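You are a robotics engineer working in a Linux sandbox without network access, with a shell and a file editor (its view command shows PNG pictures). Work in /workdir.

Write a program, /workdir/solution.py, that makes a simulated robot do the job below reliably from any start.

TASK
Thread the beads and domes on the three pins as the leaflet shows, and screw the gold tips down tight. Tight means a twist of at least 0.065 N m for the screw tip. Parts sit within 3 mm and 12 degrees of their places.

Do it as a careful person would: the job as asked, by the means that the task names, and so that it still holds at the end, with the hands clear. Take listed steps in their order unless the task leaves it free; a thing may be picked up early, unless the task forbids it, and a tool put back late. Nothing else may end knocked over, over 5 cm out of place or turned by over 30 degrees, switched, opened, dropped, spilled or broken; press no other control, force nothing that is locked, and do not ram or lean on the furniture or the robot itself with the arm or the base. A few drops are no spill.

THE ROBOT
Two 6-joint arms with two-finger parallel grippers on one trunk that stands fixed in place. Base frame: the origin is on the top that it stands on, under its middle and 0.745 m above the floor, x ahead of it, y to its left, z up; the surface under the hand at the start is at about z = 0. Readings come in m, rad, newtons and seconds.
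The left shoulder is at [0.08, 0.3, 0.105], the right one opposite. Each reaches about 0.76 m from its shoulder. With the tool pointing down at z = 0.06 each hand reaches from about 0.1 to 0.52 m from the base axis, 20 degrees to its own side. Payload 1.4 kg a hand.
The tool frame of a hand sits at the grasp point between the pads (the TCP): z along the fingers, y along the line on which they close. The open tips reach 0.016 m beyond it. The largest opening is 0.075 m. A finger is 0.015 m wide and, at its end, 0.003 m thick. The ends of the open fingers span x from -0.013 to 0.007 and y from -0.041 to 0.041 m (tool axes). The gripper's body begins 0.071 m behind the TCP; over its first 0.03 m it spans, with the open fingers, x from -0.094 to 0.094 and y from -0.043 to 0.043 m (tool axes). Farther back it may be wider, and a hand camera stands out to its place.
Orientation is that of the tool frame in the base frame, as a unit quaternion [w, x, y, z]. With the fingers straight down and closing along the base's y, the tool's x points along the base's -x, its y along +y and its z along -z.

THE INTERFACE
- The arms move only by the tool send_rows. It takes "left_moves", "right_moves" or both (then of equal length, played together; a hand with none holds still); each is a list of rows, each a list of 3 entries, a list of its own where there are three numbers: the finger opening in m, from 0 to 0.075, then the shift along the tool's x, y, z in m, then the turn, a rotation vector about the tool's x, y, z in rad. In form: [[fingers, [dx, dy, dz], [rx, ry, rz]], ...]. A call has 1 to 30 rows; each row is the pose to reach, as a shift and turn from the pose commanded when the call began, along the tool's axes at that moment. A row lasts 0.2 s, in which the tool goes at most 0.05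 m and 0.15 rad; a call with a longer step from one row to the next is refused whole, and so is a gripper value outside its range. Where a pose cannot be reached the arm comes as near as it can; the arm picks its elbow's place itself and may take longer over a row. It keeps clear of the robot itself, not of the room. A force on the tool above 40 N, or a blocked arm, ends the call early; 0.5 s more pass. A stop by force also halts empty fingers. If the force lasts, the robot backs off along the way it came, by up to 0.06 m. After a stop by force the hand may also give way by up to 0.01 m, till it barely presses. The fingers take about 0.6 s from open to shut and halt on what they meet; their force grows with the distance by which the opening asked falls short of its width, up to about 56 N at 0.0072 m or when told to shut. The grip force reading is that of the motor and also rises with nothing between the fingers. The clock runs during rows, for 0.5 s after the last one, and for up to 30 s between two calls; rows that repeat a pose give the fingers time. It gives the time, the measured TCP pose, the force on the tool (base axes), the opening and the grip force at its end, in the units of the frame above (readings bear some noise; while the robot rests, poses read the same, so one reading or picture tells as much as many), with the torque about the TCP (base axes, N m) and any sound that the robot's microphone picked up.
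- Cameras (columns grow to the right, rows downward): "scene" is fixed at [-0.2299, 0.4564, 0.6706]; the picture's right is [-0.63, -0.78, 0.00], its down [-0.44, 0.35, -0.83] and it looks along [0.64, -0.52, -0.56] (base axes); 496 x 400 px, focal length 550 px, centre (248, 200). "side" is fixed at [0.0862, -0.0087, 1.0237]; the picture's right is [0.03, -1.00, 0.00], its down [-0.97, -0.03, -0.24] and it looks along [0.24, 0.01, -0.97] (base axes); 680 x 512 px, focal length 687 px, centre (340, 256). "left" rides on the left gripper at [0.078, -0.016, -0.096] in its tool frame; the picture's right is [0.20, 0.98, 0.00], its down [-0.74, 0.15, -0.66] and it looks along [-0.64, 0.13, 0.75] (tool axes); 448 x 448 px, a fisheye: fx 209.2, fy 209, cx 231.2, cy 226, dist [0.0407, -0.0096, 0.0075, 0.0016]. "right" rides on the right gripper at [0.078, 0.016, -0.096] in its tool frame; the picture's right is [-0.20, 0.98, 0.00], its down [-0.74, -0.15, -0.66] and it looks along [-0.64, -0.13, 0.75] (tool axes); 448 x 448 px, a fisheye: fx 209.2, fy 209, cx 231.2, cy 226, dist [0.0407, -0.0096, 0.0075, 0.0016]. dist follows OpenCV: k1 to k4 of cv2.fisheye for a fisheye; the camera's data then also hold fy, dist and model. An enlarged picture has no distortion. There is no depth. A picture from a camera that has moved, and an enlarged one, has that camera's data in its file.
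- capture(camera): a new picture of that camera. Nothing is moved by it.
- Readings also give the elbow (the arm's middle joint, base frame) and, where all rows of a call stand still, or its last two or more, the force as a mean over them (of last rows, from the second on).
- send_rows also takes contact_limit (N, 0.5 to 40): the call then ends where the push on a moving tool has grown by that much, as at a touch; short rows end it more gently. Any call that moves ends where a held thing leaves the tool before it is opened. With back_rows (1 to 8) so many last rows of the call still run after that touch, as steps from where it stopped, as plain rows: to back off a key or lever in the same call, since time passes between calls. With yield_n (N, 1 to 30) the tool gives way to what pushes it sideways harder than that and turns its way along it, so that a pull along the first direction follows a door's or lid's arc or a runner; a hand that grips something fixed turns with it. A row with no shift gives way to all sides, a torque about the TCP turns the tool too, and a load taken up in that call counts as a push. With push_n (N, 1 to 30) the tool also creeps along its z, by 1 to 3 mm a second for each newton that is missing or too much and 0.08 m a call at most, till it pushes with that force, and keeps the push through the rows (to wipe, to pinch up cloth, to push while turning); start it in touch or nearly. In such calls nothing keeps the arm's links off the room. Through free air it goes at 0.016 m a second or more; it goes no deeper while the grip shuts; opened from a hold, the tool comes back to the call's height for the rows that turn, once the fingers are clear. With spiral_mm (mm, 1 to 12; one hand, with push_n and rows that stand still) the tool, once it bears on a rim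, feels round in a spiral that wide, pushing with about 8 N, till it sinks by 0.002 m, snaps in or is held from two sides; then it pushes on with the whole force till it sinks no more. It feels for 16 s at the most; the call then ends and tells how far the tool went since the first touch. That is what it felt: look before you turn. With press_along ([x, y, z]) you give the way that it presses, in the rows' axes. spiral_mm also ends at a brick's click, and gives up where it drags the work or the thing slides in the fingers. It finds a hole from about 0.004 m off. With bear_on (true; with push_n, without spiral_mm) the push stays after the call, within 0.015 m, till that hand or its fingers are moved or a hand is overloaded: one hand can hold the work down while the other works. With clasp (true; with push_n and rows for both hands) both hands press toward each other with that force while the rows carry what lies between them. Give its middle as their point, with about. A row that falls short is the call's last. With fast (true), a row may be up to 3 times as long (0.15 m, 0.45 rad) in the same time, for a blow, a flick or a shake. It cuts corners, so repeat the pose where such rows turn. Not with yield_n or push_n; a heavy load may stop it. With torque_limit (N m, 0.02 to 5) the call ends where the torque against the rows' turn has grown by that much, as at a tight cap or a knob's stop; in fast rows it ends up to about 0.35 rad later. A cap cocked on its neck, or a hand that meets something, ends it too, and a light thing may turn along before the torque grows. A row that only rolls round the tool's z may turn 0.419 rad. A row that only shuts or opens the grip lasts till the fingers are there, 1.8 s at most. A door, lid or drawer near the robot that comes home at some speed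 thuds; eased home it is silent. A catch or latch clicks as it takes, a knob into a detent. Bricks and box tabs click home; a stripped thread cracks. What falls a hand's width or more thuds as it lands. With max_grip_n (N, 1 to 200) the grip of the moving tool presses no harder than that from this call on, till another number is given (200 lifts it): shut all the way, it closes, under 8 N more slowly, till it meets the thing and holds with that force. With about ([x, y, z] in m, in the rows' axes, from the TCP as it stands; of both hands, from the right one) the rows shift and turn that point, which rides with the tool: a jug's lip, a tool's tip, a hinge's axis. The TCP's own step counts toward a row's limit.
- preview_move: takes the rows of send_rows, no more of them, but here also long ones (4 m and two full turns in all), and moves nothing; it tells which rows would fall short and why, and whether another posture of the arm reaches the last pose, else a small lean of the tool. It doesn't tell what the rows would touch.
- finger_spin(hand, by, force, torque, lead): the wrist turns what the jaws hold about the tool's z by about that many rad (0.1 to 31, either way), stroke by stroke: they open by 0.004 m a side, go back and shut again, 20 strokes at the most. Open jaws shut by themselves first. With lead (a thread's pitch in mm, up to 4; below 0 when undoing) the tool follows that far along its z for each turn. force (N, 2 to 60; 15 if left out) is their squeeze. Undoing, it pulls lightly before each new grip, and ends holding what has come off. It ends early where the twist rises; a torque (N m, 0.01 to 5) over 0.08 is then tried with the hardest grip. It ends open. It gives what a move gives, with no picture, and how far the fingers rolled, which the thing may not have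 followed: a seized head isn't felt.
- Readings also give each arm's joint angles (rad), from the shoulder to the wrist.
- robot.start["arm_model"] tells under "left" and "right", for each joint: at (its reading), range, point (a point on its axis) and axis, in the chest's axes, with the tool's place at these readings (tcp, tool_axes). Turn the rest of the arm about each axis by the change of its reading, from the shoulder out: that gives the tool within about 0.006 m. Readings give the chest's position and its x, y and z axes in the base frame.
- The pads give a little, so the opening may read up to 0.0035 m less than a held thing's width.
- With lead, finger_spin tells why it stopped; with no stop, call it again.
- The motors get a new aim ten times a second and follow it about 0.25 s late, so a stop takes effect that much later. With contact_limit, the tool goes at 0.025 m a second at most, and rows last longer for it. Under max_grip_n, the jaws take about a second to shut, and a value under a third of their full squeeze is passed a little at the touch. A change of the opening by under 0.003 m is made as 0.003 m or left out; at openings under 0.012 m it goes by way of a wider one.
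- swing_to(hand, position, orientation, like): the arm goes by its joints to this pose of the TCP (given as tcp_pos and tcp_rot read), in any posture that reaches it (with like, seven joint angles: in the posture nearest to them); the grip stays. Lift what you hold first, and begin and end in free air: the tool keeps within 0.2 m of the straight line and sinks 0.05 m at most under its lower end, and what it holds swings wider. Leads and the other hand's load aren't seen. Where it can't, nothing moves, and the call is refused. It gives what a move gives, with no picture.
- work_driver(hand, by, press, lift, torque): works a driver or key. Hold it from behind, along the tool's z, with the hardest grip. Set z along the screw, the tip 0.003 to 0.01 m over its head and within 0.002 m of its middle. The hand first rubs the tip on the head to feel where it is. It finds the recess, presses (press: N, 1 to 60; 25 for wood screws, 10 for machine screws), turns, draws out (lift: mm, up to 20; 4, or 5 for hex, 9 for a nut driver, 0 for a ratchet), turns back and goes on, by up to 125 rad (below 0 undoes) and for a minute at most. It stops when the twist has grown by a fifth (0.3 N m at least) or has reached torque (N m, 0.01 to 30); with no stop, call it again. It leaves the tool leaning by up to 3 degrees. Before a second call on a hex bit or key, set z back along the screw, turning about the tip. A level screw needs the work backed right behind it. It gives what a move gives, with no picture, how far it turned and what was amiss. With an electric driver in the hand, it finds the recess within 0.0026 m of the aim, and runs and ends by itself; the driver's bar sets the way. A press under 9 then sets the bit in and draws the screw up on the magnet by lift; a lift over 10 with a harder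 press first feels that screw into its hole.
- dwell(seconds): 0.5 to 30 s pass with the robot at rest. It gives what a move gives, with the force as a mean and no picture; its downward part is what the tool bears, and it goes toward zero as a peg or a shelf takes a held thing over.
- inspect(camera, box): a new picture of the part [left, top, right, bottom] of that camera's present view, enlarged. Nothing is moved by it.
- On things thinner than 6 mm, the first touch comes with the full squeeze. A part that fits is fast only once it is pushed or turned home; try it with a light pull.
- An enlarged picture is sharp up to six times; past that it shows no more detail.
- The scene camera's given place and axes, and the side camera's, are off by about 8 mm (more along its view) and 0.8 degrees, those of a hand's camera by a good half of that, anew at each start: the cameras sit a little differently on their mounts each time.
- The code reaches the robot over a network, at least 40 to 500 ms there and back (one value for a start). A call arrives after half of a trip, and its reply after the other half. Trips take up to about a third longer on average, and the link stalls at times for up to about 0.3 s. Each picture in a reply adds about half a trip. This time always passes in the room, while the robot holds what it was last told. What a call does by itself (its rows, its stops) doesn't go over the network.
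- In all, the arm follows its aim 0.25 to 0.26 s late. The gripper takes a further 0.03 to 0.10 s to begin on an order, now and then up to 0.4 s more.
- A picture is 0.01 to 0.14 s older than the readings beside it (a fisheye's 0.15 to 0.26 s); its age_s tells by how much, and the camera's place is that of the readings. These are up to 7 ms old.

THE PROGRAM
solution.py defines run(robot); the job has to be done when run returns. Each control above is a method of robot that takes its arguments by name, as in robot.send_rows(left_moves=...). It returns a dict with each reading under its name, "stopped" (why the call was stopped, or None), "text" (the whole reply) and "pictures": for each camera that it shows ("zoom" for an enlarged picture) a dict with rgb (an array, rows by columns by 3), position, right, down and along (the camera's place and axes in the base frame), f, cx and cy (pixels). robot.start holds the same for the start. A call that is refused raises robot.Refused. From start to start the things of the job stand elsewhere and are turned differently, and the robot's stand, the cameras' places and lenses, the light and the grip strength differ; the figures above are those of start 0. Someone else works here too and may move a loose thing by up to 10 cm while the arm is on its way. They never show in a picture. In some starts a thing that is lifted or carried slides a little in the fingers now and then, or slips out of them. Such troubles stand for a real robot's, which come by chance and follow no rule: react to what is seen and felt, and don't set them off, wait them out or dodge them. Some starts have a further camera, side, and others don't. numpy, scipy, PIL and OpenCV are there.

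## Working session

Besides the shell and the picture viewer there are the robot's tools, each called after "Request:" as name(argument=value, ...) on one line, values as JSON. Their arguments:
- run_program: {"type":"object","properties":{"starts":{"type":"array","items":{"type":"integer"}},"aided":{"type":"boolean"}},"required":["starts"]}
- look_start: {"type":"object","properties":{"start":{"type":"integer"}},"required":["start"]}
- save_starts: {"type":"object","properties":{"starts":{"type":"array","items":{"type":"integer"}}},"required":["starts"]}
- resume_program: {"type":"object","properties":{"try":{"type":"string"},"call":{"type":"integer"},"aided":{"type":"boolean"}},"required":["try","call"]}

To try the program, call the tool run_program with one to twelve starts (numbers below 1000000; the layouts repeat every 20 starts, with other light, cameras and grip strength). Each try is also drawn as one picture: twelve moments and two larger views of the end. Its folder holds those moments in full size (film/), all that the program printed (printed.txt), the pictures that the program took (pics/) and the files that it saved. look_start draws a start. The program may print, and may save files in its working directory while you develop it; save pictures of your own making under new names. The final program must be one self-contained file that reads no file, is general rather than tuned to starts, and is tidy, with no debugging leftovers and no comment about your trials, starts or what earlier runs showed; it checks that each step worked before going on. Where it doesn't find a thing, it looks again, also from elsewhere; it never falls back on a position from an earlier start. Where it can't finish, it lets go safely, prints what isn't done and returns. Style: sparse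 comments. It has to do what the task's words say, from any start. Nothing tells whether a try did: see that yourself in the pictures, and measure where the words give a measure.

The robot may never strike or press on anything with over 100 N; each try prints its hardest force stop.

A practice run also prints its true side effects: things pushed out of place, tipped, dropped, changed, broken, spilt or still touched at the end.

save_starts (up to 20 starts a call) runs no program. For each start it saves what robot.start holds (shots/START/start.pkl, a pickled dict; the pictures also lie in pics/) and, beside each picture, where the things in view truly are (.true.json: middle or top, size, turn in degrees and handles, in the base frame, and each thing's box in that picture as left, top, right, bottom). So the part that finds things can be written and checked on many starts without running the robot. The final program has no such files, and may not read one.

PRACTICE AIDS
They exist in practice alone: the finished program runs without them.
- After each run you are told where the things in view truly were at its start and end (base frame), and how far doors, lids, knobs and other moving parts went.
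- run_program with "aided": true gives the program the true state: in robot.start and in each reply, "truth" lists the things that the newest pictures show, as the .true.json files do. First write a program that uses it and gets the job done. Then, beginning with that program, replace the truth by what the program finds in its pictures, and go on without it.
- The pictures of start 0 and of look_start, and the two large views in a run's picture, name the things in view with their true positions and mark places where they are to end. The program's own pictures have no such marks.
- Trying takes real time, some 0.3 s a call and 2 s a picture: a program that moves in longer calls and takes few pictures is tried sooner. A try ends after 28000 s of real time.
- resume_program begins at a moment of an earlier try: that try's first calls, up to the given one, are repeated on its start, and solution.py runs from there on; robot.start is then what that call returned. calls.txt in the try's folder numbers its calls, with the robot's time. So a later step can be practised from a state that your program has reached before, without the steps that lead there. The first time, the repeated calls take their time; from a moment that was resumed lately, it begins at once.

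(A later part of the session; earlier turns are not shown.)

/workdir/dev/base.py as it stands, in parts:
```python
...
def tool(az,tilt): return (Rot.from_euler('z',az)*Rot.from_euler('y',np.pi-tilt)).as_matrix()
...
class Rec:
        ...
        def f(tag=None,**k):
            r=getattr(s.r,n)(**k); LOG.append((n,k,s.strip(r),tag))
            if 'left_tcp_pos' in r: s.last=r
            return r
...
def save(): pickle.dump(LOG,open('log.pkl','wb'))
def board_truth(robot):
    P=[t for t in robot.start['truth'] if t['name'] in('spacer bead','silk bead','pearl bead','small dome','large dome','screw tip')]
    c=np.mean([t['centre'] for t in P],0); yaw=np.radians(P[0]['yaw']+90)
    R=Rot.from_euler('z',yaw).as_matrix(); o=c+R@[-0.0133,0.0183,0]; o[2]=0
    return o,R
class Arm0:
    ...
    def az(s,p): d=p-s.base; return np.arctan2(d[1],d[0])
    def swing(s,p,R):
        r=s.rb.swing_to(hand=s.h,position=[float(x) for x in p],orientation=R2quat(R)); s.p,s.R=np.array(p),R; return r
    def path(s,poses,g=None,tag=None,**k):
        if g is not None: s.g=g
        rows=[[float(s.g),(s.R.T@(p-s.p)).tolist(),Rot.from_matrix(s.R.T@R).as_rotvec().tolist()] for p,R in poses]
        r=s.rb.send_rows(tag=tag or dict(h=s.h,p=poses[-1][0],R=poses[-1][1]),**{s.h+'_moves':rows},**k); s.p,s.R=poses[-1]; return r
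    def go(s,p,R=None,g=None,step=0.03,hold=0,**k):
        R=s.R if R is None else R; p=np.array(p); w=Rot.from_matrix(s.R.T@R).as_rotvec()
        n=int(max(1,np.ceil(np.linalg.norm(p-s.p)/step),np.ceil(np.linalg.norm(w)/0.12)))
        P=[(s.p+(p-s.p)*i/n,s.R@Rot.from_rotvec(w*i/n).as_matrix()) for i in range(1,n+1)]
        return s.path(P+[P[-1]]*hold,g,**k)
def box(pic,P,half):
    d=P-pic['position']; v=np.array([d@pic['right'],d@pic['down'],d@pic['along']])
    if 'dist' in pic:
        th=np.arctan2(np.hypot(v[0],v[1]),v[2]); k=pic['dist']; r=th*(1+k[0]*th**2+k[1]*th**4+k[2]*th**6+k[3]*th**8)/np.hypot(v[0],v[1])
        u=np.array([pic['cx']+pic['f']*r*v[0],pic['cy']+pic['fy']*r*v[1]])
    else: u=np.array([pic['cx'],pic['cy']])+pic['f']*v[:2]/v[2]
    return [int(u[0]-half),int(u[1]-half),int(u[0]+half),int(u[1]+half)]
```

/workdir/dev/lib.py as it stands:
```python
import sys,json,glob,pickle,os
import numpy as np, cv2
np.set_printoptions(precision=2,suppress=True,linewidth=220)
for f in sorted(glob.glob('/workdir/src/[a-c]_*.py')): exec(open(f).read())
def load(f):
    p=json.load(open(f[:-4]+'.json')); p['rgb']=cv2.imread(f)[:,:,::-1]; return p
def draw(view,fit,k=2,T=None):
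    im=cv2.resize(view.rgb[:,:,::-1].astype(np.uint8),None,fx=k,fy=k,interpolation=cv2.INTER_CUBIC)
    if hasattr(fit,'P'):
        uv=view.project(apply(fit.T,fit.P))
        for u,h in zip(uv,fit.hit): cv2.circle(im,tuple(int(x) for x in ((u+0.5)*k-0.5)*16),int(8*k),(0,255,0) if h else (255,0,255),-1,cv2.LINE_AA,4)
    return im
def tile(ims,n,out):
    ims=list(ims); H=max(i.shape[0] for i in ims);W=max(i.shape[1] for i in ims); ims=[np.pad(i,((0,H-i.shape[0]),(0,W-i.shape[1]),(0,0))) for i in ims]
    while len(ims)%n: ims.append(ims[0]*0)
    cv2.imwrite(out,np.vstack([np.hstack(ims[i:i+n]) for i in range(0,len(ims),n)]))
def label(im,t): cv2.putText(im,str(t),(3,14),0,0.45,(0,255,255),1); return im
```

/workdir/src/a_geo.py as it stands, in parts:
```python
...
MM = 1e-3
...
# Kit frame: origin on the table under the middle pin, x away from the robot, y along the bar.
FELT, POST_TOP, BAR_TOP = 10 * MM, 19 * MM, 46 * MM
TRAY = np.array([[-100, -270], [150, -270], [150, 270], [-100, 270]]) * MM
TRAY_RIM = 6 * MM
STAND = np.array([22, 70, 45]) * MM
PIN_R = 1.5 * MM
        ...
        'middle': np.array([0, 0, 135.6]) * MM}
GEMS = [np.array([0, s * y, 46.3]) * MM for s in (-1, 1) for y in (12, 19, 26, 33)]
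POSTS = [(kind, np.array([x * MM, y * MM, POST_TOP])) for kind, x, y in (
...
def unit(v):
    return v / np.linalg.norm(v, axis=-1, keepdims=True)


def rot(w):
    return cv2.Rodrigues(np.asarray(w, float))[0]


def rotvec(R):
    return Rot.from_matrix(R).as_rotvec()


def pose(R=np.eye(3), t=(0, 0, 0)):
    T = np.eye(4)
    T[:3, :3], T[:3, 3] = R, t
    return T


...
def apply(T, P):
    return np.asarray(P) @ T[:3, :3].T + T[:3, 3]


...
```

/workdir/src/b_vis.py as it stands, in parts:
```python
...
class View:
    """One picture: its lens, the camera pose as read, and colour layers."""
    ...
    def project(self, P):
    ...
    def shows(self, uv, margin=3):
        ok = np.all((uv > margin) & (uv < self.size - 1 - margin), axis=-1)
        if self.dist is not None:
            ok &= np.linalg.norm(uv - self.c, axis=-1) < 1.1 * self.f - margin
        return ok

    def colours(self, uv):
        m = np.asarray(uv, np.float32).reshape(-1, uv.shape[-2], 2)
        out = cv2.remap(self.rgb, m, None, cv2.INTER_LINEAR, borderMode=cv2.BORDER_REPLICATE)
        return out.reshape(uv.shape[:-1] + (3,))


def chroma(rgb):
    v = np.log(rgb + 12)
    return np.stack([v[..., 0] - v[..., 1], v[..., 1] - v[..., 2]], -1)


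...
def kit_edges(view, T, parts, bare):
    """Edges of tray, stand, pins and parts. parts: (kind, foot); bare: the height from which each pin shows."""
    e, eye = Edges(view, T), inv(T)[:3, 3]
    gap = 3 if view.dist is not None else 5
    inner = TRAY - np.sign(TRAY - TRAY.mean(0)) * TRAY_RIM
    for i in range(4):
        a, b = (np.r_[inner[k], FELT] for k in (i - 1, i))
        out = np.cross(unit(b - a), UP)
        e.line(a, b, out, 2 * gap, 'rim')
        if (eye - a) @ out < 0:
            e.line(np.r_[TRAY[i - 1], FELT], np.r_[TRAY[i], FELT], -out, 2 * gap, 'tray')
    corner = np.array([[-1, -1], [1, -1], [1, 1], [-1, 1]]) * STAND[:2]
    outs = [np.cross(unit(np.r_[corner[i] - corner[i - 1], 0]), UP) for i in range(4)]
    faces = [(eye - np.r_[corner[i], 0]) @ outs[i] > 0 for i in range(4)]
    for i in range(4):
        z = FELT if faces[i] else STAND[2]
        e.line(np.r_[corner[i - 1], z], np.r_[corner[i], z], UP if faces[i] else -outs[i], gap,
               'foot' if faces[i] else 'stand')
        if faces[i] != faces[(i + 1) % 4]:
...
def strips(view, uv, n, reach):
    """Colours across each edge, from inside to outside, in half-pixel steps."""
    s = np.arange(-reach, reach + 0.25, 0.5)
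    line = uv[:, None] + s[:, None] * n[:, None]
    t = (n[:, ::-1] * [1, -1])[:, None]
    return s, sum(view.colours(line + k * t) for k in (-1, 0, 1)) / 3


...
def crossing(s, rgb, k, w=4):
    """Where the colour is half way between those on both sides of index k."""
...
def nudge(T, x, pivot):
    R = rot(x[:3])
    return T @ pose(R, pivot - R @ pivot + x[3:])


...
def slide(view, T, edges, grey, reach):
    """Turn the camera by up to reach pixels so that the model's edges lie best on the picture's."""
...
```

```bash
cd /workdir; python3 - <<'E'
s=open('src/a_geo.py').read()
s=s.replace("10 * MM, 19 * MM, 46 * MM","10 * MM, 19 * MM, 45.6 * MM").replace("TRAY_RIM = 6 * MM","TRAY_RIM, TRAY_TOP = 7 * MM, 9.5 * MM").replace("[22, 70, 45]","[22, 70, 44.5]").replace("s * y, 46.3","s * y, 45.6")
open('src/a_geo.py','w').write(s)
s=open('src/b_vis.py').read()
s=s.replace("np.r_[TRAY[i - 1], FELT], np.r_[TRAY[i], FELT]","np.r_[TRAY[i - 1], TRAY_TOP], np.r_[TRAY[i], TRAY_TOP]")
open('src/b_vis.py','w').write(s)
E
python3 dev/t1.py >/dev/null; python3 dev/t2.py
cat > src/c_kin.py <<'E'


# ---------------------------------------------------------------- the arms
TURNING = [0, 1, 3, 4, 5, 6]


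class Chain:
    """An arm's kinematics from the robot's own arm model."""

    def __init__(self, start, hand):
        m = start['arm_model'][hand]
        chest = pose(np.array(start['chest axes']).T, start['chest position'])
        self.at, self.range = np.array(m['at'])[TURNING], np.array(m['range'])[TURNING]
        self.points = apply(chest, np.array(m['point'])[TURNING])
        self.axes = unit(np.array(m['axis'])[TURNING] @ chest[:3, :3].T)
        self.tool = chest @ pose(Rot.from_matrix(np.array(m['tool_axes']).T).as_matrix(), m['tcp'])

    def forward(self, q):
        """The tool's pose and its Jacobian (shift of the TCP, turn)."""
        T, axes, points = np.eye(4), [], []
        for a, p, d in zip(self.axes, self.points, q - self.at):
            axes.append(T[:3, :3] @ a)
            points.append(apply(T, p))
            R = rot(a * d)
            T = T @ pose(R, p - R @ p)
        T = T @ self.tool
        return T, np.r_[np.cross(axes, T[:3, 3] - np.array(points)).T, np.array(axes).T]

    def inverse(self, T, q=None):
        q = np.array(self.at if q is None else q, float)
        for _ in range(60):
            now, J = self.forward(q)
            e = np.r_[T[:3, 3] - now[:3, 3], rotvec(T[:3, :3] @ now[:3, :3].T)]
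            if np.abs(e).max() < 1e-7:
                break
            d = np.linalg.solve(J.T @ J + 1e-7 * np.eye(6), J.T @ e)
            q += d * min(1, 0.3 / np.abs(d).max())
        return q

    def slack(self, T, q=None):
        """How far the joints stay from their ends at this pose; negative out of reach."""
        q = self.inverse(T, q)
        if np.linalg.norm(self.forward(q)[0] - T) > 1e-3:
            return -1.0
        return min((q - self.range[:, 0]).min(), (self.range[:, 1] - q).min())
E
cat > dev/e3.py <<'E'
def run(robot):
    rb=Rec(robot); o,Rb=board_truth(robot); print(o)
    for h in ('right','left'):
        A=Arm0(rb,h); C=Chain(robot.start,h); home=A.p+[-0.05,0,0.1]
        A.swing(home,tool(0,np.radians(25)))
        p=o+[0,0,0.185]; A.go(p,tool(A.az(p),np.radians(25)),hold=3)
        q0=C.inverse(pose(A.R,A.p))
        if h=='right':
          for k in list(range(0,7))+list(range(5,-7,-1))+list(range(-5,7))+list(range(5,-1,-1)):
            q=q0+k*0.007*np.array([1,1,-1,1,1,1]); T=C.forward(q)[0]
            A.path([(T[:3,3],T[:3,:3])]*2,tag=dict(q=q))
            rb.inspect(camera=h,box=[150,50,310,210],tag='step')
        p=o+[-0.02,0.15*(1 if h=='left' else -1),0.16]; A.go(p,tool(A.az(p),np.radians(0)) if 0 else tool(A.az(p),np.radians(10)),hold=3)
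        for g in (0.075,0.04,0.018,0.0):
            A.go(A.p,g=g,hold=4)
            rb.inspect(camera=h,box=[160,150,320,310],tag='finger')
            if g<0.03: rb.inspect(camera=h,box=[195,175,275,255],tag='finger')
        for c in ('scene','side'):
            rb.inspect(camera=c,box=box(robot.start['pictures'][c],p,45),tag='fingerside')
        A.go(home,tool(0,np.radians(25)))
    save()
E
cat src/[a-c]_*.py dev/base.py dev/e3.py > solution.py
```

```text
9625 0.23503934206169136
rimx+ -0.13 +- 0.05; rimx- 0.06 +- 0.03; rimy 0.00 +- 4.00; rimz -0.33 +- 0.04; trayx+ -0.59 +- 0.06; trayx- -0.31 +- 0.04; trayy -0.42 +- 0.05; trayz -0.44 +- 0.04; standx -0.10 +- 0.01; standy -0.05 +- 0.01; standz -0.16 +- 0.02; footz -0.20 +- 0.02; pinr -0.01 +- 0.00; pinx 0.03 +- 0.01; piny 0.07 +- 0.01; gemr 0.10 +- 0.01; gemz -0.08 +- 0.02; gemx -0.14 +- 0.02; gemy 0.04 +- 0.01; fu -0.08 +- 0.01; fv -0.12 +- 0.02; ff -0.46 +- 0.03; partz 0.00 +- 0.00; 
```

Request:
run_program(starts=[6], aided=true)

```text
start 6: the program ran to its end; ended at 71 s after 106 calls; force stops 0; side effects: none; picture: runs/006_start6/film.png
truly, at the start (base frame, m): spacer bead middle [0.224, 0.137, 0.023], turned -89.0 degrees; silk bead middle [0.284, 0.138, 0.028], turned -89.0 degrees; small dome middle [0.354, 0.148, 0.027], turned -89.0 degrees; spacer bead middle [0.223, 0.182, 0.023], turned -89.0 degrees; silk bead middle [0.283, 0.183, 0.028], turned -89.0 degrees; small dome middle [0.356, -0.102, 0.027], turned -89.0 degrees; spacer bead middle [0.223, 0.227, 0.023], turned -89.0 degrees; silk bead middle [0.287, -0.137, 0.028], turned -89.0 degrees; pearl bead middle [0.287, -0.182, 0.026], turned -89.0 degrees; silk bead middle [0.286, -0.092, 0.028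], turned -89.0 degrees; spacer bead middle [0.226, -0.093, 0.023], turned -89.0 degrees; large dome middle [0.353, 0.213, 0.028], turned -89.0 degrees; screw tip middle [0.357, -0.162, 0.03], turned -89.0 degrees; screw tip middle [0.357, -0.207, 0.03], turned -89.0 degrees; screw tip middle [0.227, -0.183, 0.03], turned -89.0 degrees; orange t-shirt middle [0.293, 0.462, 0.032], its own corners (two of the hem, then the upper outer ends) [[0.214, 0.457, 0.001], [0.286, 0.466, 0.001], [0.343, 0.364, 0.001], [0.238, 0.538, 0.001]], the middle of its top edge [0.377, 0.44, 0.005], 20% lying open
truly, at the end (base frame, m): spacer bead middle [0.224, 0.137, 0.023], turned -89.0 degrees; silk bead middle [0.284, 0.138, 0.028], turned -89.0 degrees; small dome middle [0.354, 0.148, 0.027], turned -89.0 degrees; spacer bead middle [0.223, 0.182, 0.023], turned -89.0 degrees; silk bead middle [0.283, 0.183, 0.028], turned -89.0 degrees; small dome middle [0.356, -0.102, 0.027], turned -89.0 degrees; spacer bead middle [0.223, 0.227, 0.023], turned -89.0 degrees; silk bead middle [0.287, -0.137, 0.028], turned -89.0 degrees; pearl bead middle [0.287, -0.182, 0.026], turned -89.0 degrees; silk bead middle [0.286, -0.092, 0.028], turned -89.0 degrees; spacer bead middle [0.226, -0.093, 0.023], turned -89.0 degrees; large dome middle [0.353, 0.213, 0.028], turned -89.0 degrees; screw tip middle [0.357, -0.162, 0.03], turned -89.0 degrees; screw tip middle [0.357, -0.207, 0.03], turned -89.0 degrees; screw tip middle [0.227, -0.183, 0.03], turned -89.0 degrees; orange t-shirt middle [0.293, 0.462, 0.032], its own corners (two of the hem, then the upper outer ends) [[0.214, 0.457, 0.001], [0.286, 0.466, 0.001], [0.343, 0.364, 0.001], [0.238, 0.538, 0.001]], the middle of its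 top edge [0.377, 0.44, 0.005], 20% lying open
[0.2748 0.0227 0.    ]
```

```bash
cd /workdir; cat >> dev/lib.py <<'E'
def quat2R(q): return Rot.from_quat([q[1],q[2],q[3],q[0]]).as_matrix()
def picfile(run,i):
    g=glob.glob(f'{run}/pics/{i:03d}_*.png'); return g[0] if g else None
def greyof(v,T):
    g=np.array([[x,y,FELT] for x in np.linspace(-.09,.14,12) for y in np.linspace(-.26,.26,24)]); uv=v.project(apply(T,g)); uv=uv[v.shows(uv)]
    return np.median(chroma(v.colours(uv[None])[0]),0)
E
cat > dev/t3.py <<'E'
exec(open('/workdir/dev/lib.py').read())
np.set_printoptions(precision=1,suppress=True,linewidth=220,floatmode='fixed')
run='runs/006_start6'; L=pickle.load(open(run+'/log.pkl','rb')); st=L[0][2]; C=Chain(st,'right')
K0=pose(rot([0,0,np.radians(1)]),[0.2748,0.0227,0]); K=pickle.load(open('viz/t2.pkl','rb'))['runs/005_start6/pics/003_right.png']
bare={k:BAR_TOP for k in PINS}; X=None; ims=[]; ref=None
for i,(n,k,r,tag) in enumerate(L):
    if n=='send_rows': last=r; lt=tag
    if tag=='step':
        v=View(load(picfile(run,i))); T=inv(v.read)@K; grey=np.array([0.1,0.17])
        ed=lambda T:kit_edges(v,T,POSTS,bare)
        F=Fit(v,slide(v,T,ed,grey,14),ed,grey,inv(T)[:3,3],[0.1]*3+[0.02]*3,(8,4,2,2)); K=v.read@F.T
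        Tm=pose(quat2R(last['right_tcp_rot']),last['right_tcp_pos'])
        if X is None: X=inv(Tm)@v.read
        qm=C.inverse(v.read@inv(X)); qt=C.inverse(K0@inv(F.T)@inv(X)); qc=lt['q']
        pt=(K0@inv(F.T)@inv(X))[:3,3]; pm=(v.read@inv(X))[:3,3]
        if ref is None: ref=qt-qm; q0=qc; p0=pt-pm; ims.append(draw(v,F))
        print('%5.0f'%((qc-q0)[0]*1e3),'m-c',(qm-qc)*1e3,'true-m',(qt-qm-ref)*1e3,'dp',(pt-pm-p0)*1e3,'%.2f'%F.share)
fs=[picfile(run,i) for i,l in enumerate(L) if l[3] in('finger','fingerside')]
tile([label(cv2.resize(cv2.imread(f),None,fx=448/cv2.imread(f).shape[1],fy=448/cv2.imread(f).shape[1]),f[-12:]) for f in fs],4,'viz/a.png')
E
python3 dev/t3.py
```

```text
Traceback (most recent call last):
  File "/workdir/dev/t3.py", line 9, in <module>
    v=View(load(picfile(run,i))); T=inv(v.read)@K; grey=np.array([0.1,0.17])
           ~~~~^^^^^^^^^^^^^^^^
  File "<string>", line 6, in load
TypeError: 'NoneType' object is not subscriptable
```

View /workdir/viz/a.png

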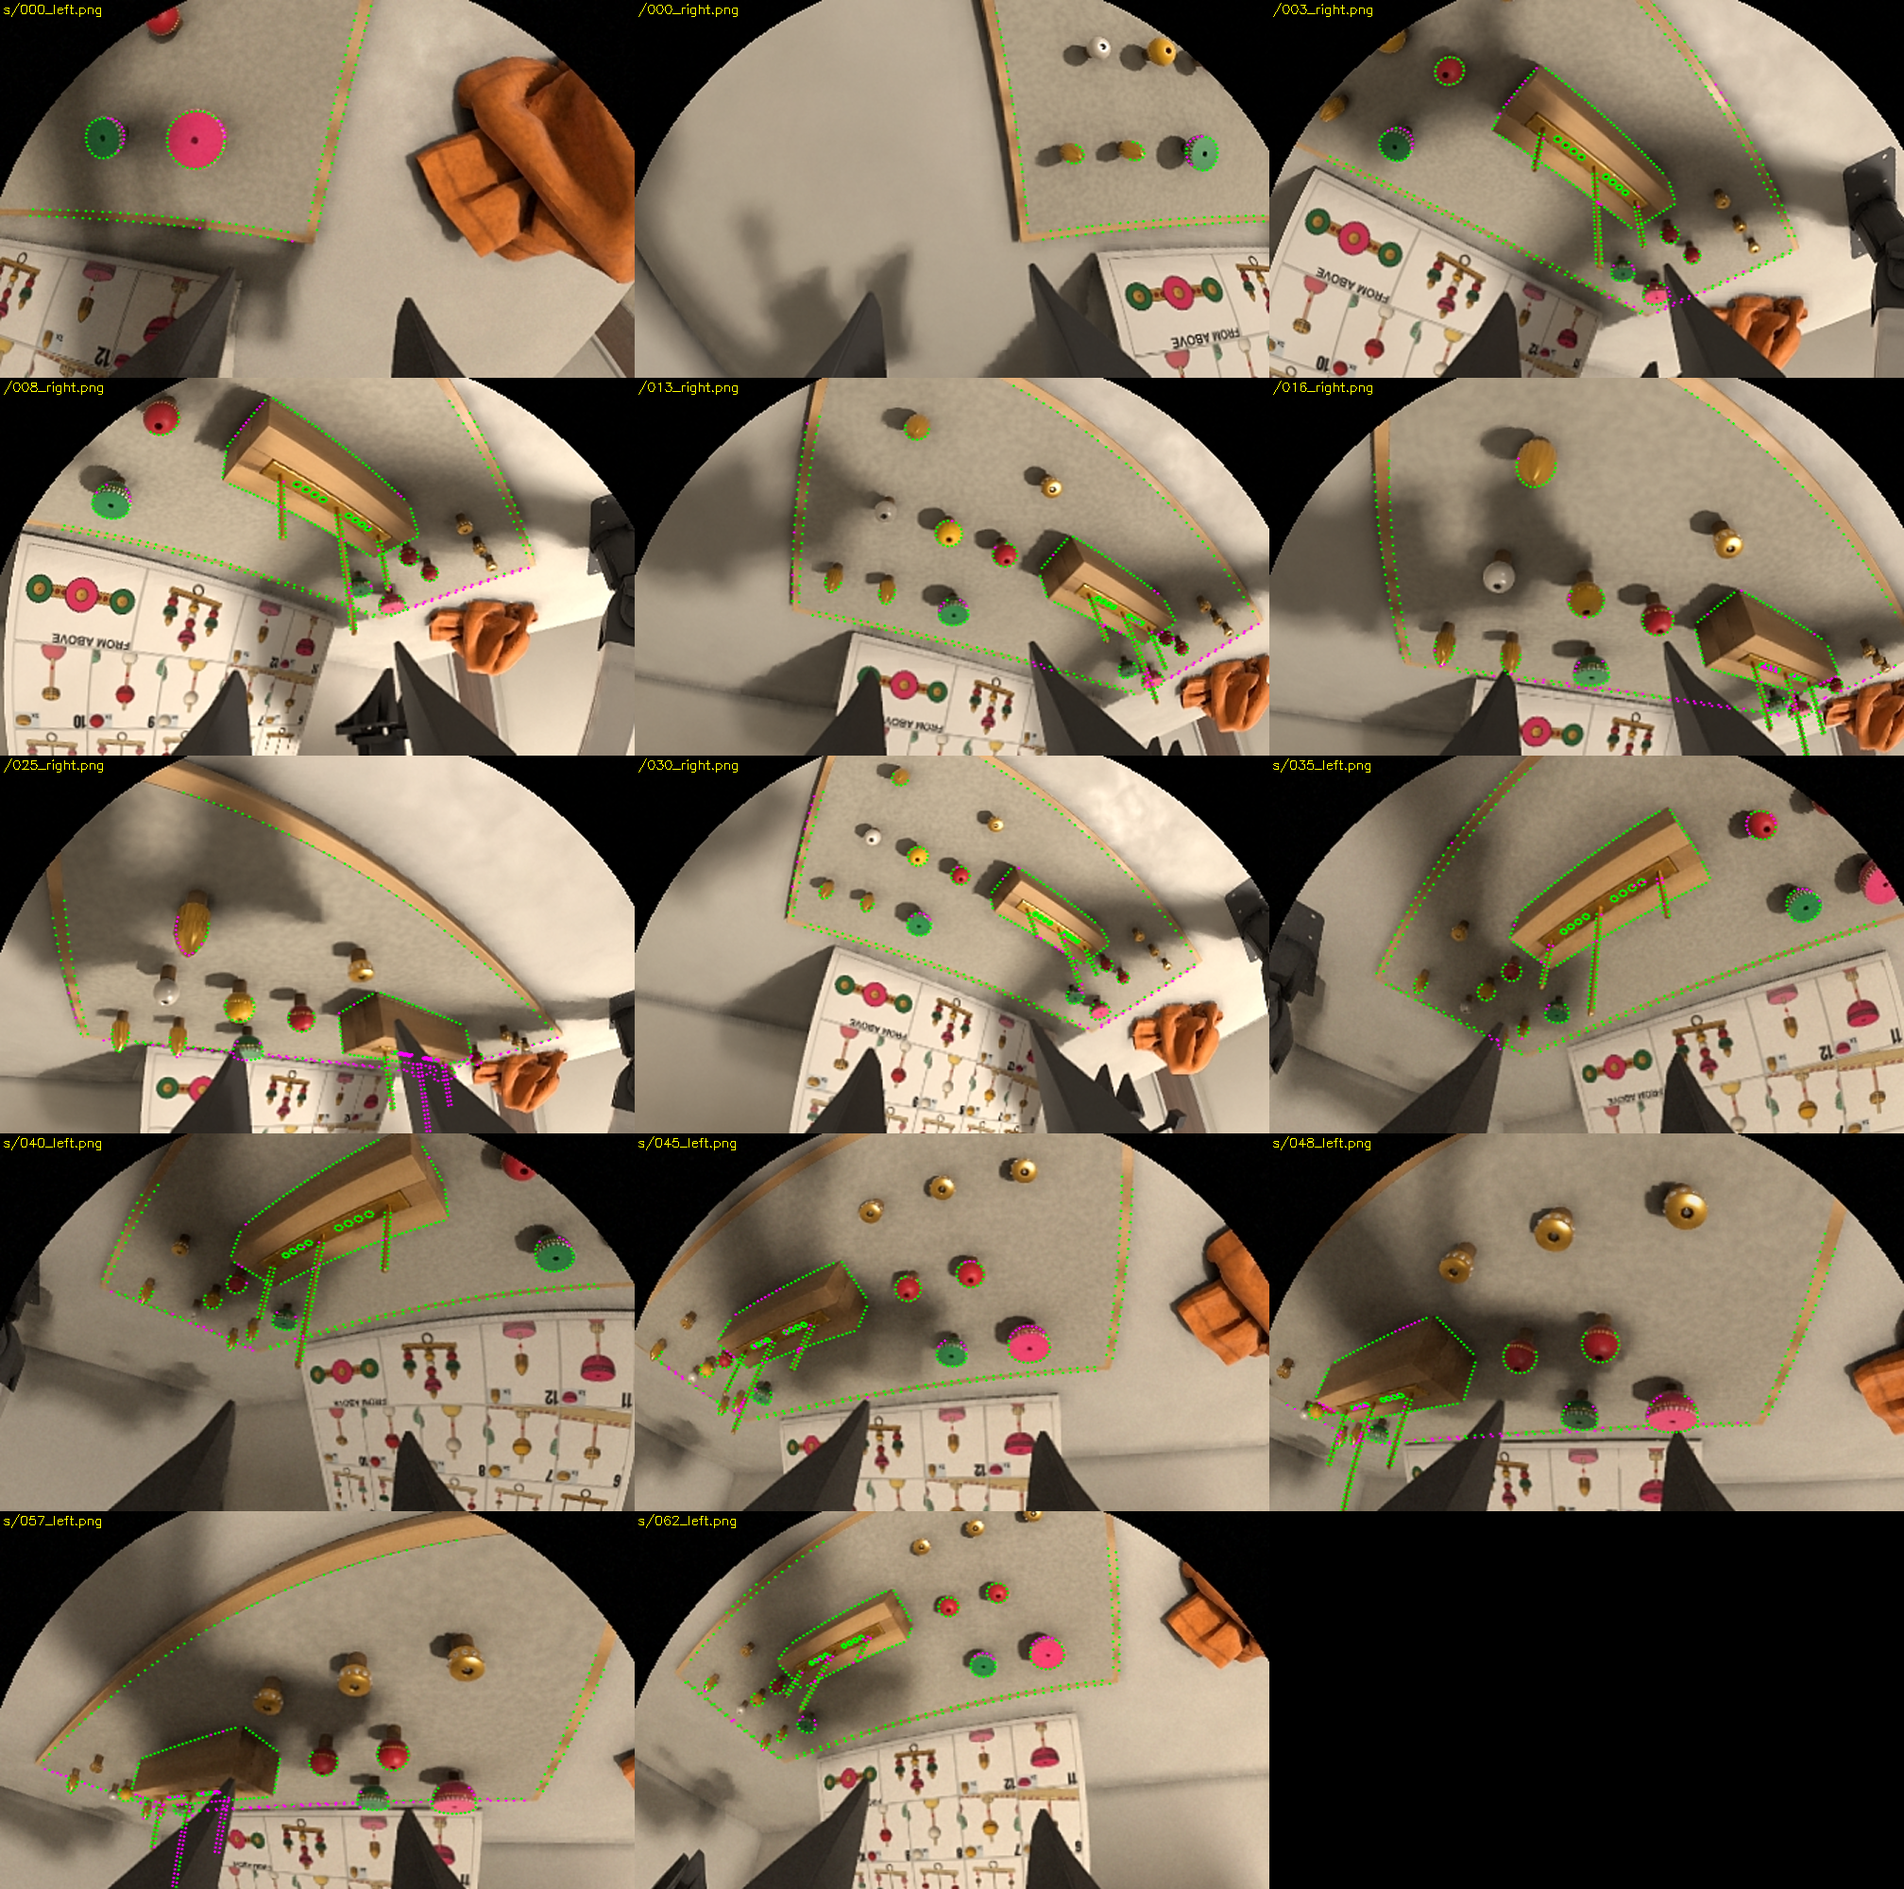

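```bash
cd /workdir; cat >> dev/lib.py <<'E'
def picmap(run,L):
    fs=sorted([f for f in glob.glob(f'{run}/pics/*.png') if not os.path.basename(f).startswith('000_')],key=lambda f:int(os.path.basename(f).split('_')[0]))
    idx=[i for i,l in enumerate(L) if i>0 and l[0] in('capture','inspect')]
    return dict(zip(idx,fs))
E
sed -i 's/picfile(run,i)/PM[i]/g; s/^K0=/PM=picmap(run,L); K0=/' dev/t3.py; rm viz/a.png; python3 dev/t3.py
```

```text
    0 m-c [ -1.8 -11.3  15.9   6.3   9.9   8.3] true-m [0.0 0.0 0.0 0.0 0.0 0.0] dp [0.0 0.0 0.0] 0.89
    7 m-c [-5.5 -4.2  7.0 -0.2  4.3  2.0] true-m [-0.7 -2.1  2.5 -0.3 -1.3 -0.9] dp [-0.3 -0.5 -0.1] 0.89
   14 m-c [ -5.6 -11.4  14.7  -7.7  -2.3  -3.8] true-m [-1.3 -0.4  0.2  0.1 -1.9 -1.8] dp [ 0.1 -0.2 -0.0] 0.91
   21 m-c [ -4.1 -17.3  21.1 -13.4  -8.0  -8.4] true-m [-1.2 -0.1  0.7 -1.1 -2.8 -1.9] dp [ 0.1  0.0 -0.2] 0.89
   28 m-c [ -4.3 -13.9  17.2 -14.9  -9.3  -7.6] true-m [-2.5 -1.0  1.5 -2.5 -4.0 -3.6] dp [ 0.4 -0.1 -0.1] 0.90
   35 m-c [ -6.5 -13.5  15.1 -12.6 -11.9  -8.0] true-m [-1.4 -0.4  1.0 -1.3 -3.5 -2.2] dp [-0.0 -0.0 -0.2] 0.84
   42 m-c [-10.0 -16.6  22.7 -16.9 -15.0  -8.8] true-m [-1.0  0.6 -0.9 -0.1 -3.6 -2.3] dp [-0.1  0.1 -0.0] 0.86
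   35 m-c [-3.7 -9.7 15.4 -7.9 -8.1 -2.0] true-m [-0.2  0.7 -0.7 -0.4 -2.7 -0.8] dp [-0.2  0.3 -0.1] 0.87
   28 m-c [ 2.9 -3.2  8.9 -1.4 -1.1  4.7] true-m [ 0.2  1.3 -1.5  0.3 -2.6 -0.5] dp [-0.4  0.4 -0.1] 0.88
   21 m-c [ 5.6  2.6  2.6  5.7  5.0 11.3] true-m [ 4.6  2.7 -2.4  0.5 -1.7 -0.0] dp [-1.6  1.4 -0.3] 0.88
   14 m-c [ 9.2 10.3 -5.3  9.5 10.6 10.2] true-m [ 5.1  1.1 -0.2  0.5 -0.5  0.2] dp [-1.8  1.0 -0.4] 0.86
    7 m-c [  7.1  17.7 -13.4  17.4  11.7   6.3] true-m [ 4.8  0.6  1.2 -1.2  0.7  0.2] dp [-1.5  1.0 -0.6] 0.91
    0 m-c [  4.7  23.4 -18.4  21.4   7.9   5.2] true-m [ 5.2  2.6 -2.4  1.4  1.7  0.2] dp [-1.4  1.1 -0.4] 0.90
   -7 m-c [  9.4  30.7 -26.2  23.9  13.5   7.0] true-m [ 5.2  1.9 -1.3  1.2  0.3 -0.2] dp [-1.7  1.1 -0.6] 0.89
  -14 m-c [  7.9  22.2 -17.6  16.3  13.3  12.3] true-m [ 6.7  2.0 -2.3  2.3  4.2  0.4] dp [-1.7  1.1 -0.4] 0.89
  -21 m-c [  9.3  26.6 -22.8  18.9  14.4  10.7] true-m [ 5.5  1.4 -0.4  1.1  0.5 -0.1] dp [-1.9  1.2 -0.7] 0.90
  -28 m-c [  7.8  27.7 -22.3  20.7  15.0   6.9] true-m [ 7.7  1.6 -2.1  2.1  3.7  1.5] dp [-2.1  1.5 -0.3] 0.91
  -35 m-c [ 5.1 17.1 -9.2 13.2 10.2  6.3] true-m [ 6.1  1.0 -0.9  2.1  1.0  0.4] dp [-2.0  1.2 -0.5] 0.91
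  -42 m-c [  7.1  22.8 -15.7  19.4  13.0   6.7] true-m [ 5.8  1.7 -2.0  2.4  0.9  0.3] dp [-1.8  1.3 -0.5] 0.91
  -35 m-c [  3.8  16.7 -10.0  12.4   7.6   0.7] true-m [ 2.1  0.3 -0.4  1.5 -1.5 -2.0] dp [-1.0  0.5 -0.4] 0.91
  -28 m-c [-1.2 10.0 -2.7  5.5  0.2 -6.1] true-m [ 0.1  0.2 -1.0  1.6 -1.2 -2.1] dp [-0.3  0.1 -0.2] 0.91
  -21 m-c [-6.8  2.6  5.4 -1.7 -5.4 -7.2] true-m [-1.3  0.4 -1.8  1.6 -2.4 -4.2] dp [ 0.2 -0.0 -0.0] 0.91
  -14 m-c [ -8.9  -3.9  11.9  -8.8 -12.3  -9.6] true-m [-0.5 -0.1 -1.1  1.3 -2.4 -1.2] dp [-0.2  0.1 -0.0] 0.92
   -7 m-c [ -6.3 -10.0  17.7 -14.7  -9.3  -8.9] true-m [-0.5 -1.4  0.8 -0.2 -2.9 -2.2] dp [-0.3  0.1 -0.0] 0.92
    0 m-c [ -8.0 -12.0  13.8  -8.4 -10.2  -9.8] true-m [-1.3 -0.1 -1.0 -1.0 -3.7 -2.4] dp [0.2 0.4 0.1] 0.90
    7 m-c [ -6.1 -11.3  12.6  -7.8 -10.2  -7.3] true-m [-1.3 -1.0  0.3 -0.2 -3.8 -2.5] dp [-0.1 -0.0  0.1] 0.91
   14 m-c [ -8.1 -13.2  14.5  -8.2 -12.2  -7.1] true-m [-1.8 -1.1  1.0 -1.7 -3.6 -3.2] dp [ 0.2 -0.0  0.0] 0.91
   21 m-c [ -2.2 -18.2  22.5 -15.6  -4.2  -4.8] true-m [-0.9  0.2 -0.3 -0.3 -5.2 -2.0] dp [-0.3  0.3 -0.1] 0.89
   28 m-c [ -4.2 -19.5  23.8 -16.8  -5.5  -4.9] true-m [-1.5  1.0 -1.3  0.3 -3.7 -2.5] dp [ 0.1  0.1 -0.1] 0.89
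   35 m-c [ -5.6 -14.5  15.9 -11.8  -9.3  -9.4] true-m [-2.1 -0.4  2.2 -3.5 -4.5 -3.7] dp [ 0.3  0.1 -0.4] 0.87
   42 m-c [ -8.1 -14.7  16.6 -11.9 -11.5  -7.8] true-m [-1.5  1.2 -1.3  0.1 -3.4 -1.9] dp [ 0.1  0.1 -0.1] 0.85
   35 m-c [-3.2 -6.0  9.4 -3.5 -6.0 -1.6] true-m [ 0.8  0.4 -0.0 -0.7 -1.6 -0.5] dp [-0.5  0.3 -0.2] 0.85
   28 m-c [1.5 1.1 1.9 3.8 1.0 5.2] true-m [ 3.2  0.5  0.3 -0.7 -1.5 -0.3] dp [-1.3  0.8 -0.2] 0.86
   21 m-c [ 3.8  7.6 -5.1 10.6  5.7  4.6] true-m [ 5.3  1.0  0.2 -0.5  0.8  1.1] dp [-1.7  1.1 -0.4] 0.86
   14 m-c [  6.3  13.9 -11.0  17.3  10.9  11.3] true-m [ 5.1  1.7 -0.9 -0.2  0.4 -0.1] dp [-1.6  1.2 -0.4] 0.86
    7 m-c [  4.4  20.2 -18.1  20.9   8.3   9.3] true-m [ 4.7  2.2 -0.7 -0.4  0.7 -0.1] dp [-1.4  1.2 -0.7] 0.88
    0 m-c [  5.6  24.0 -16.0  17.2  13.2   7.5] true-m [ 6.0  2.1 -0.9  0.7  0.5  0.4] dp [-1.9  1.3 -0.7] 0.90
```

View /workdir/viz/a.png

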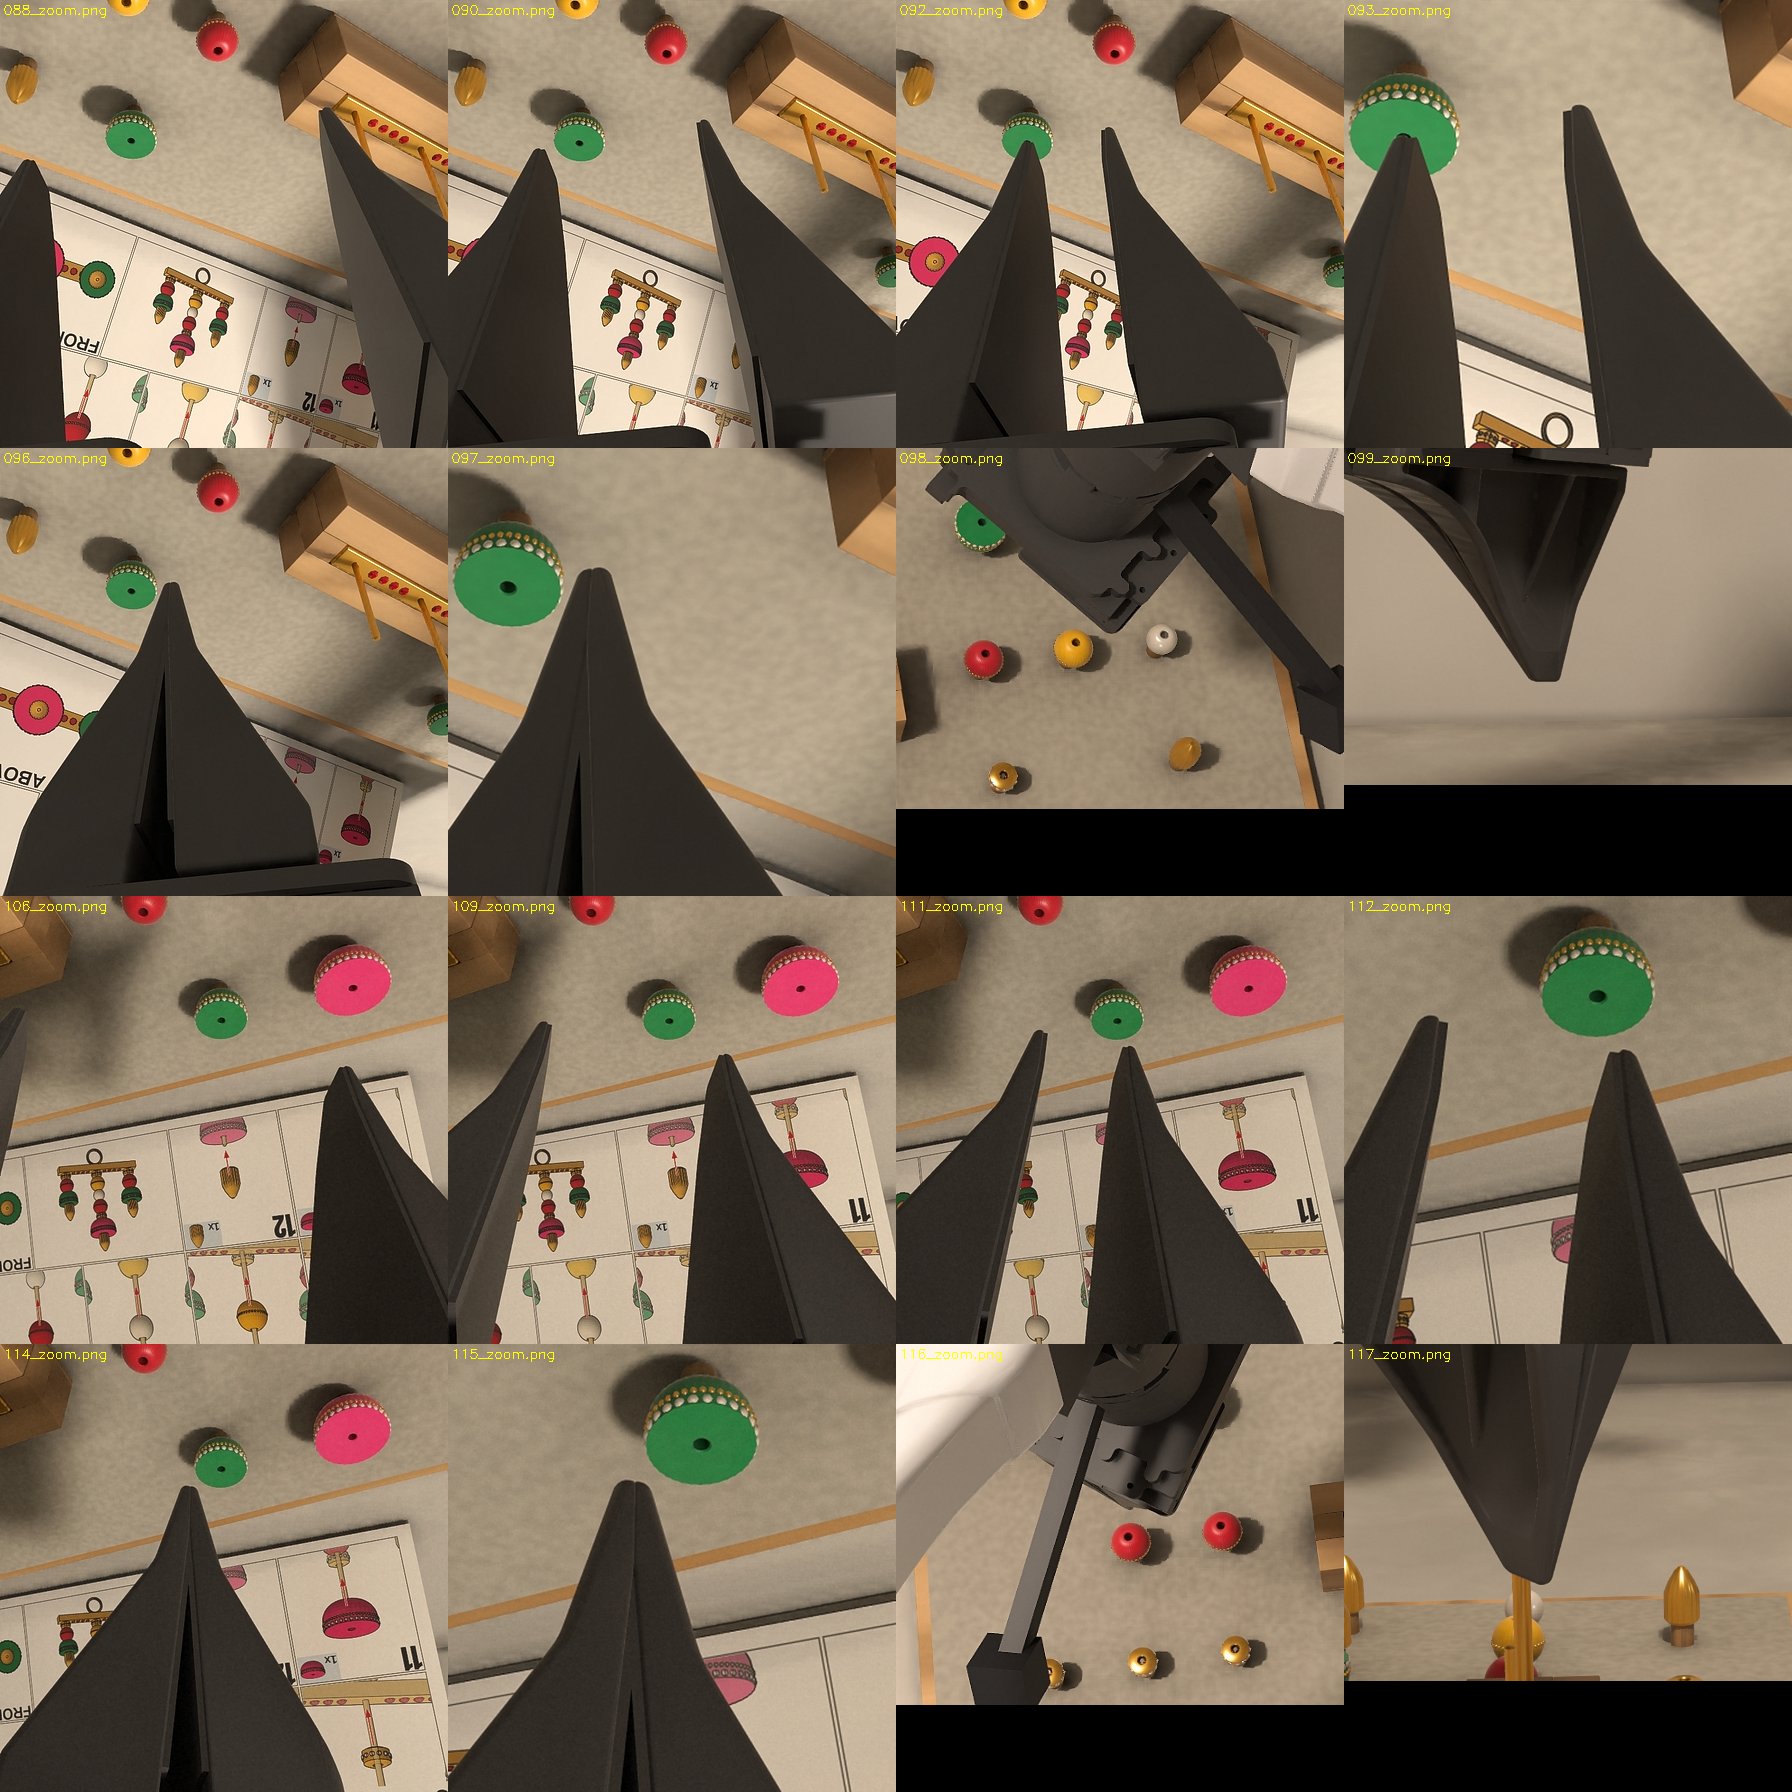

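```bash
cd /workdir; cat > dev/t4.py <<'E'
exec(open('/workdir/dev/lib.py').read())
from scipy.optimize import least_squares
run='runs/006_start6'; L=pickle.load(open(run+'/log.pkl','rb')); PM=picmap(run,L)
obs=[]
for i,(n,k,r,tag) in enumerate(L):
    if n=='send_rows': last=r
    if tag=='finger':
        h=k['camera']; v=View(load(PM[i])); Tm=pose(quat2R(last[h+'_tcp_rot']),last[h+'_tcp_pos']); X=inv(Tm)@v.read
        lum=v.rgb.max(2); m=(lum<88).astype(np.uint8); m=cv2.morphologyEx(m,cv2.MORPH_OPEN,np.ones((3,3)))
        cs=[c[:,0].astype(float) for c in cv2.findContours(m,cv2.RETR_EXTERNAL,cv2.CHAIN_APPROX_NONE)[0] if c[:,0,1].max()>440]
        print(h,last[h+'_grip_width'],X[:3,3]*1e3,np.round(rotvec(X[:3,:3]),4).tolist())
        obs.append((h,v,last[h+'_grip_width'],X,np.concatenate(cs)))
def cloud(p,w,s):
    xa,xb,t0,z1,xc,xd,d1,t1,zt,dw=p
    pts=[(xa,0,16),(xb,0,16),(xa,t0,zt),(xb,t0,zt),(xc,d1,z1),(xd,d1,z1),(xc,t1,z1),(xd,t1,z1)]
    P=np.array(pts)*1e-3; P[:,1]=s*(P[:,1]+w/2+dw*1e-3); return P
X0={h:np.mean([o[3] for o in obs if o[0]==h],0) for h in('left','right')}
def Tof(x,h):
    d=x[:6] if h=='left' else x[6:12]; return nudge(inv(X0[h]),d*1e-3,np.array([0,0,0.016]))
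from scipy.spatial import cKDTree
def sample(x):
    out=[]
    for h,v,w,X,c in obs:
        if w<0.005: continue
        T=Tof(x,h)
        for s in(-1,1):
            P=cloud(x[12:],w,s); uv=v.project(apply(T,P)); i=cv2.convexHull(uv.astype(np.float32),returnPoints=False)[:,0]
            for a,b in zip(i,np.roll(i,-1)):
                if a>=4 and b>=4: continue
                n=unit((uv[b]-uv[a])[::-1]*[1,-1]); n*=np.sign(n@(uv[a]-uv.mean(0)))
                for t in np.linspace(0.1,0.9,max(2,int(np.linalg.norm(uv[b]-uv[a])/6))):
                    u=uv[a]+t*(uv[b]-uv[a])
                    if not v.shows(u): continue
                    j=np.linalg.norm(c-u,axis=1).argmin(); ss,rgb=strips(v,c[j][None],n[None],4); at,jump=crossing(ss,rgb,np.array([9]))
                    out.append((h,v,w,s,a,b,t,n,c[j]+at[0]*n))
    return out
def res(x,S):
    Ts={h:Tof(x,h) for h in X0}; r=[]
    for h,v,w,s,a,b,t,n,u in S:
        P=cloud(x[12:],w,s); r.append((v.project(apply(Ts[h],P[a]+t*(P[b]-P[a])))-u)@n)
    return np.r_[r,x[:12]/np.array(([8]*3+[4]*3)*2)*0.5,(x[12]+x[13]+6)*5,(x[15]+3)*5,x[21]*0.5]
x=np.r_[np.zeros(12),-7,1,3,-3,-13,7,0.7,7,16,0]
for it in range(7):
    S=sample(x); r=least_squares(res,x,args=(S,),loss='soft_l1',f_scale=3 if it<3 else 0.5,max_nfev=8); x=r.x; print(x,np.median(np.abs(r.fun)))
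ims=[]
for h,v,w,X,c in obs:
    im=v.rgb[:,:,::-1].astype(np.uint8).copy()
    for s in(-1,1):
        uv=v.project(apply(Tof(x,h),cloud(x[12:],w,s))); cv2.polylines(im,[(cv2.convexHull(uv.astype(np.float32))*16).astype(int)],True,(0,255,0),1,cv2.LINE_AA,4)
    ims.append(im[60:300])
tile([ims[i] for i in (0,1,3,6,7,9)],3,'viz/a.png')
E
rm viz/a.png; python3 dev/t4.py
```

```text
right 0.0751 [ 79.5   16.68 -96.86] [-0.5152, -0.6346, 1.691]
right 0.04 [ 79.46  16.48 -97.08] [-0.5143, -0.6344, 1.6897]
right 0.018 [ 79.46  16.48 -97.08] [-0.5142, -0.6343, 1.6897]
right 0.018 [ 79.46  16.48 -97.08] [-0.5142, -0.6343, 1.6897]
right 0.0 [ 79.46  16.48 -97.08] [-0.5142, -0.6343, 1.6897]
right 0.0 [ 79.46  16.48 -97.08] [-0.5142, -0.6343, 1.6897]
left 0.0751 [ 78.51 -16.14 -97.  ] [-0.6003, -0.4867, 1.3048]
left 0.04 [ 78.51 -16.05 -96.98] [-0.5997, -0.4873, 1.304]
left 0.018 [ 78.56 -15.96 -96.99] [-0.5994, -0.4878, 1.305]
left 0.018 [ 78.56 -15.96 -96.99] [-0.5994, -0.4878, 1.305]
left 0.0 [ 78.51 -16.05 -96.98] [-0.5997, -0.4872, 1.3041]
left 0.0 [ 78.51 -16.05 -96.98] [-0.5997, -0.4872, 1.3041]
[  4.23  -1.62   0.29   0.8   -3.12   1.22   2.46   1.17   7.35   1.07  -2.5   -1.77  -6.15   0.16  -0.76  -2.85 -13.87   7.97  -1.89   1.4   16.62   1.89] 4.327637469686359
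[ 1.65 -6.16 -1.24  0.07 -3.61  2.75  8.71  4.85 24.37 -2.85 -3.87  3.49 -5.73 -0.28  0.54 -3.05 -7.94  9.56 -2.09  3.15 16.95  1.9 ] 2.1011278392236807
[ -8.79  54.76   1.35   0.72  -3.6    1.8    8.07 -57.32  36.12  -5.25  -4.6    6.13  -4.39  -1.61   0.78  -3.06  -7.76  12.54  -2.21   1.67  18.57   2.08] 1.505886843333344
[ -8.67  54.8    1.3   -0.37  -3.55   2.99   8.09 -57.37  36.09  -4.97  -4.53   7.37  -3.66  -2.51   1.92  -3.01  -7.16  12.5   -2.26   6.18  19.64   2.28] 1.3969975796163
[ -7.97  54.94   0.32   1.32  -3.61   0.4    8.04 -57.55  36.    -3.11  -4.65   6.47  -4.22  -2.61   1.72  -2.96  -6.23  12.55  -2.52  -0.8   20.07   1.86] 1.1747666577092357
[ -7.93  54.92  -0.     1.07  -3.68   0.31   7.72 -57.62  36.22  -2.72  -4.45   5.94  -5.1   -1.62   1.91  -3.04  -5.55  14.93  -2.63  -3.25  18.44   1.95] 1.851070734324135
[-11.52  52.11  -9.64   2.28  -3.9   -0.93   2.8  -58.44  43.64  -1.42  -4.53   5.62 -10.24  -3.07   1.9   -3.02  -1.65  14.67  -3.42  -3.44  20.32   2.03] 2.0288853046635174
```

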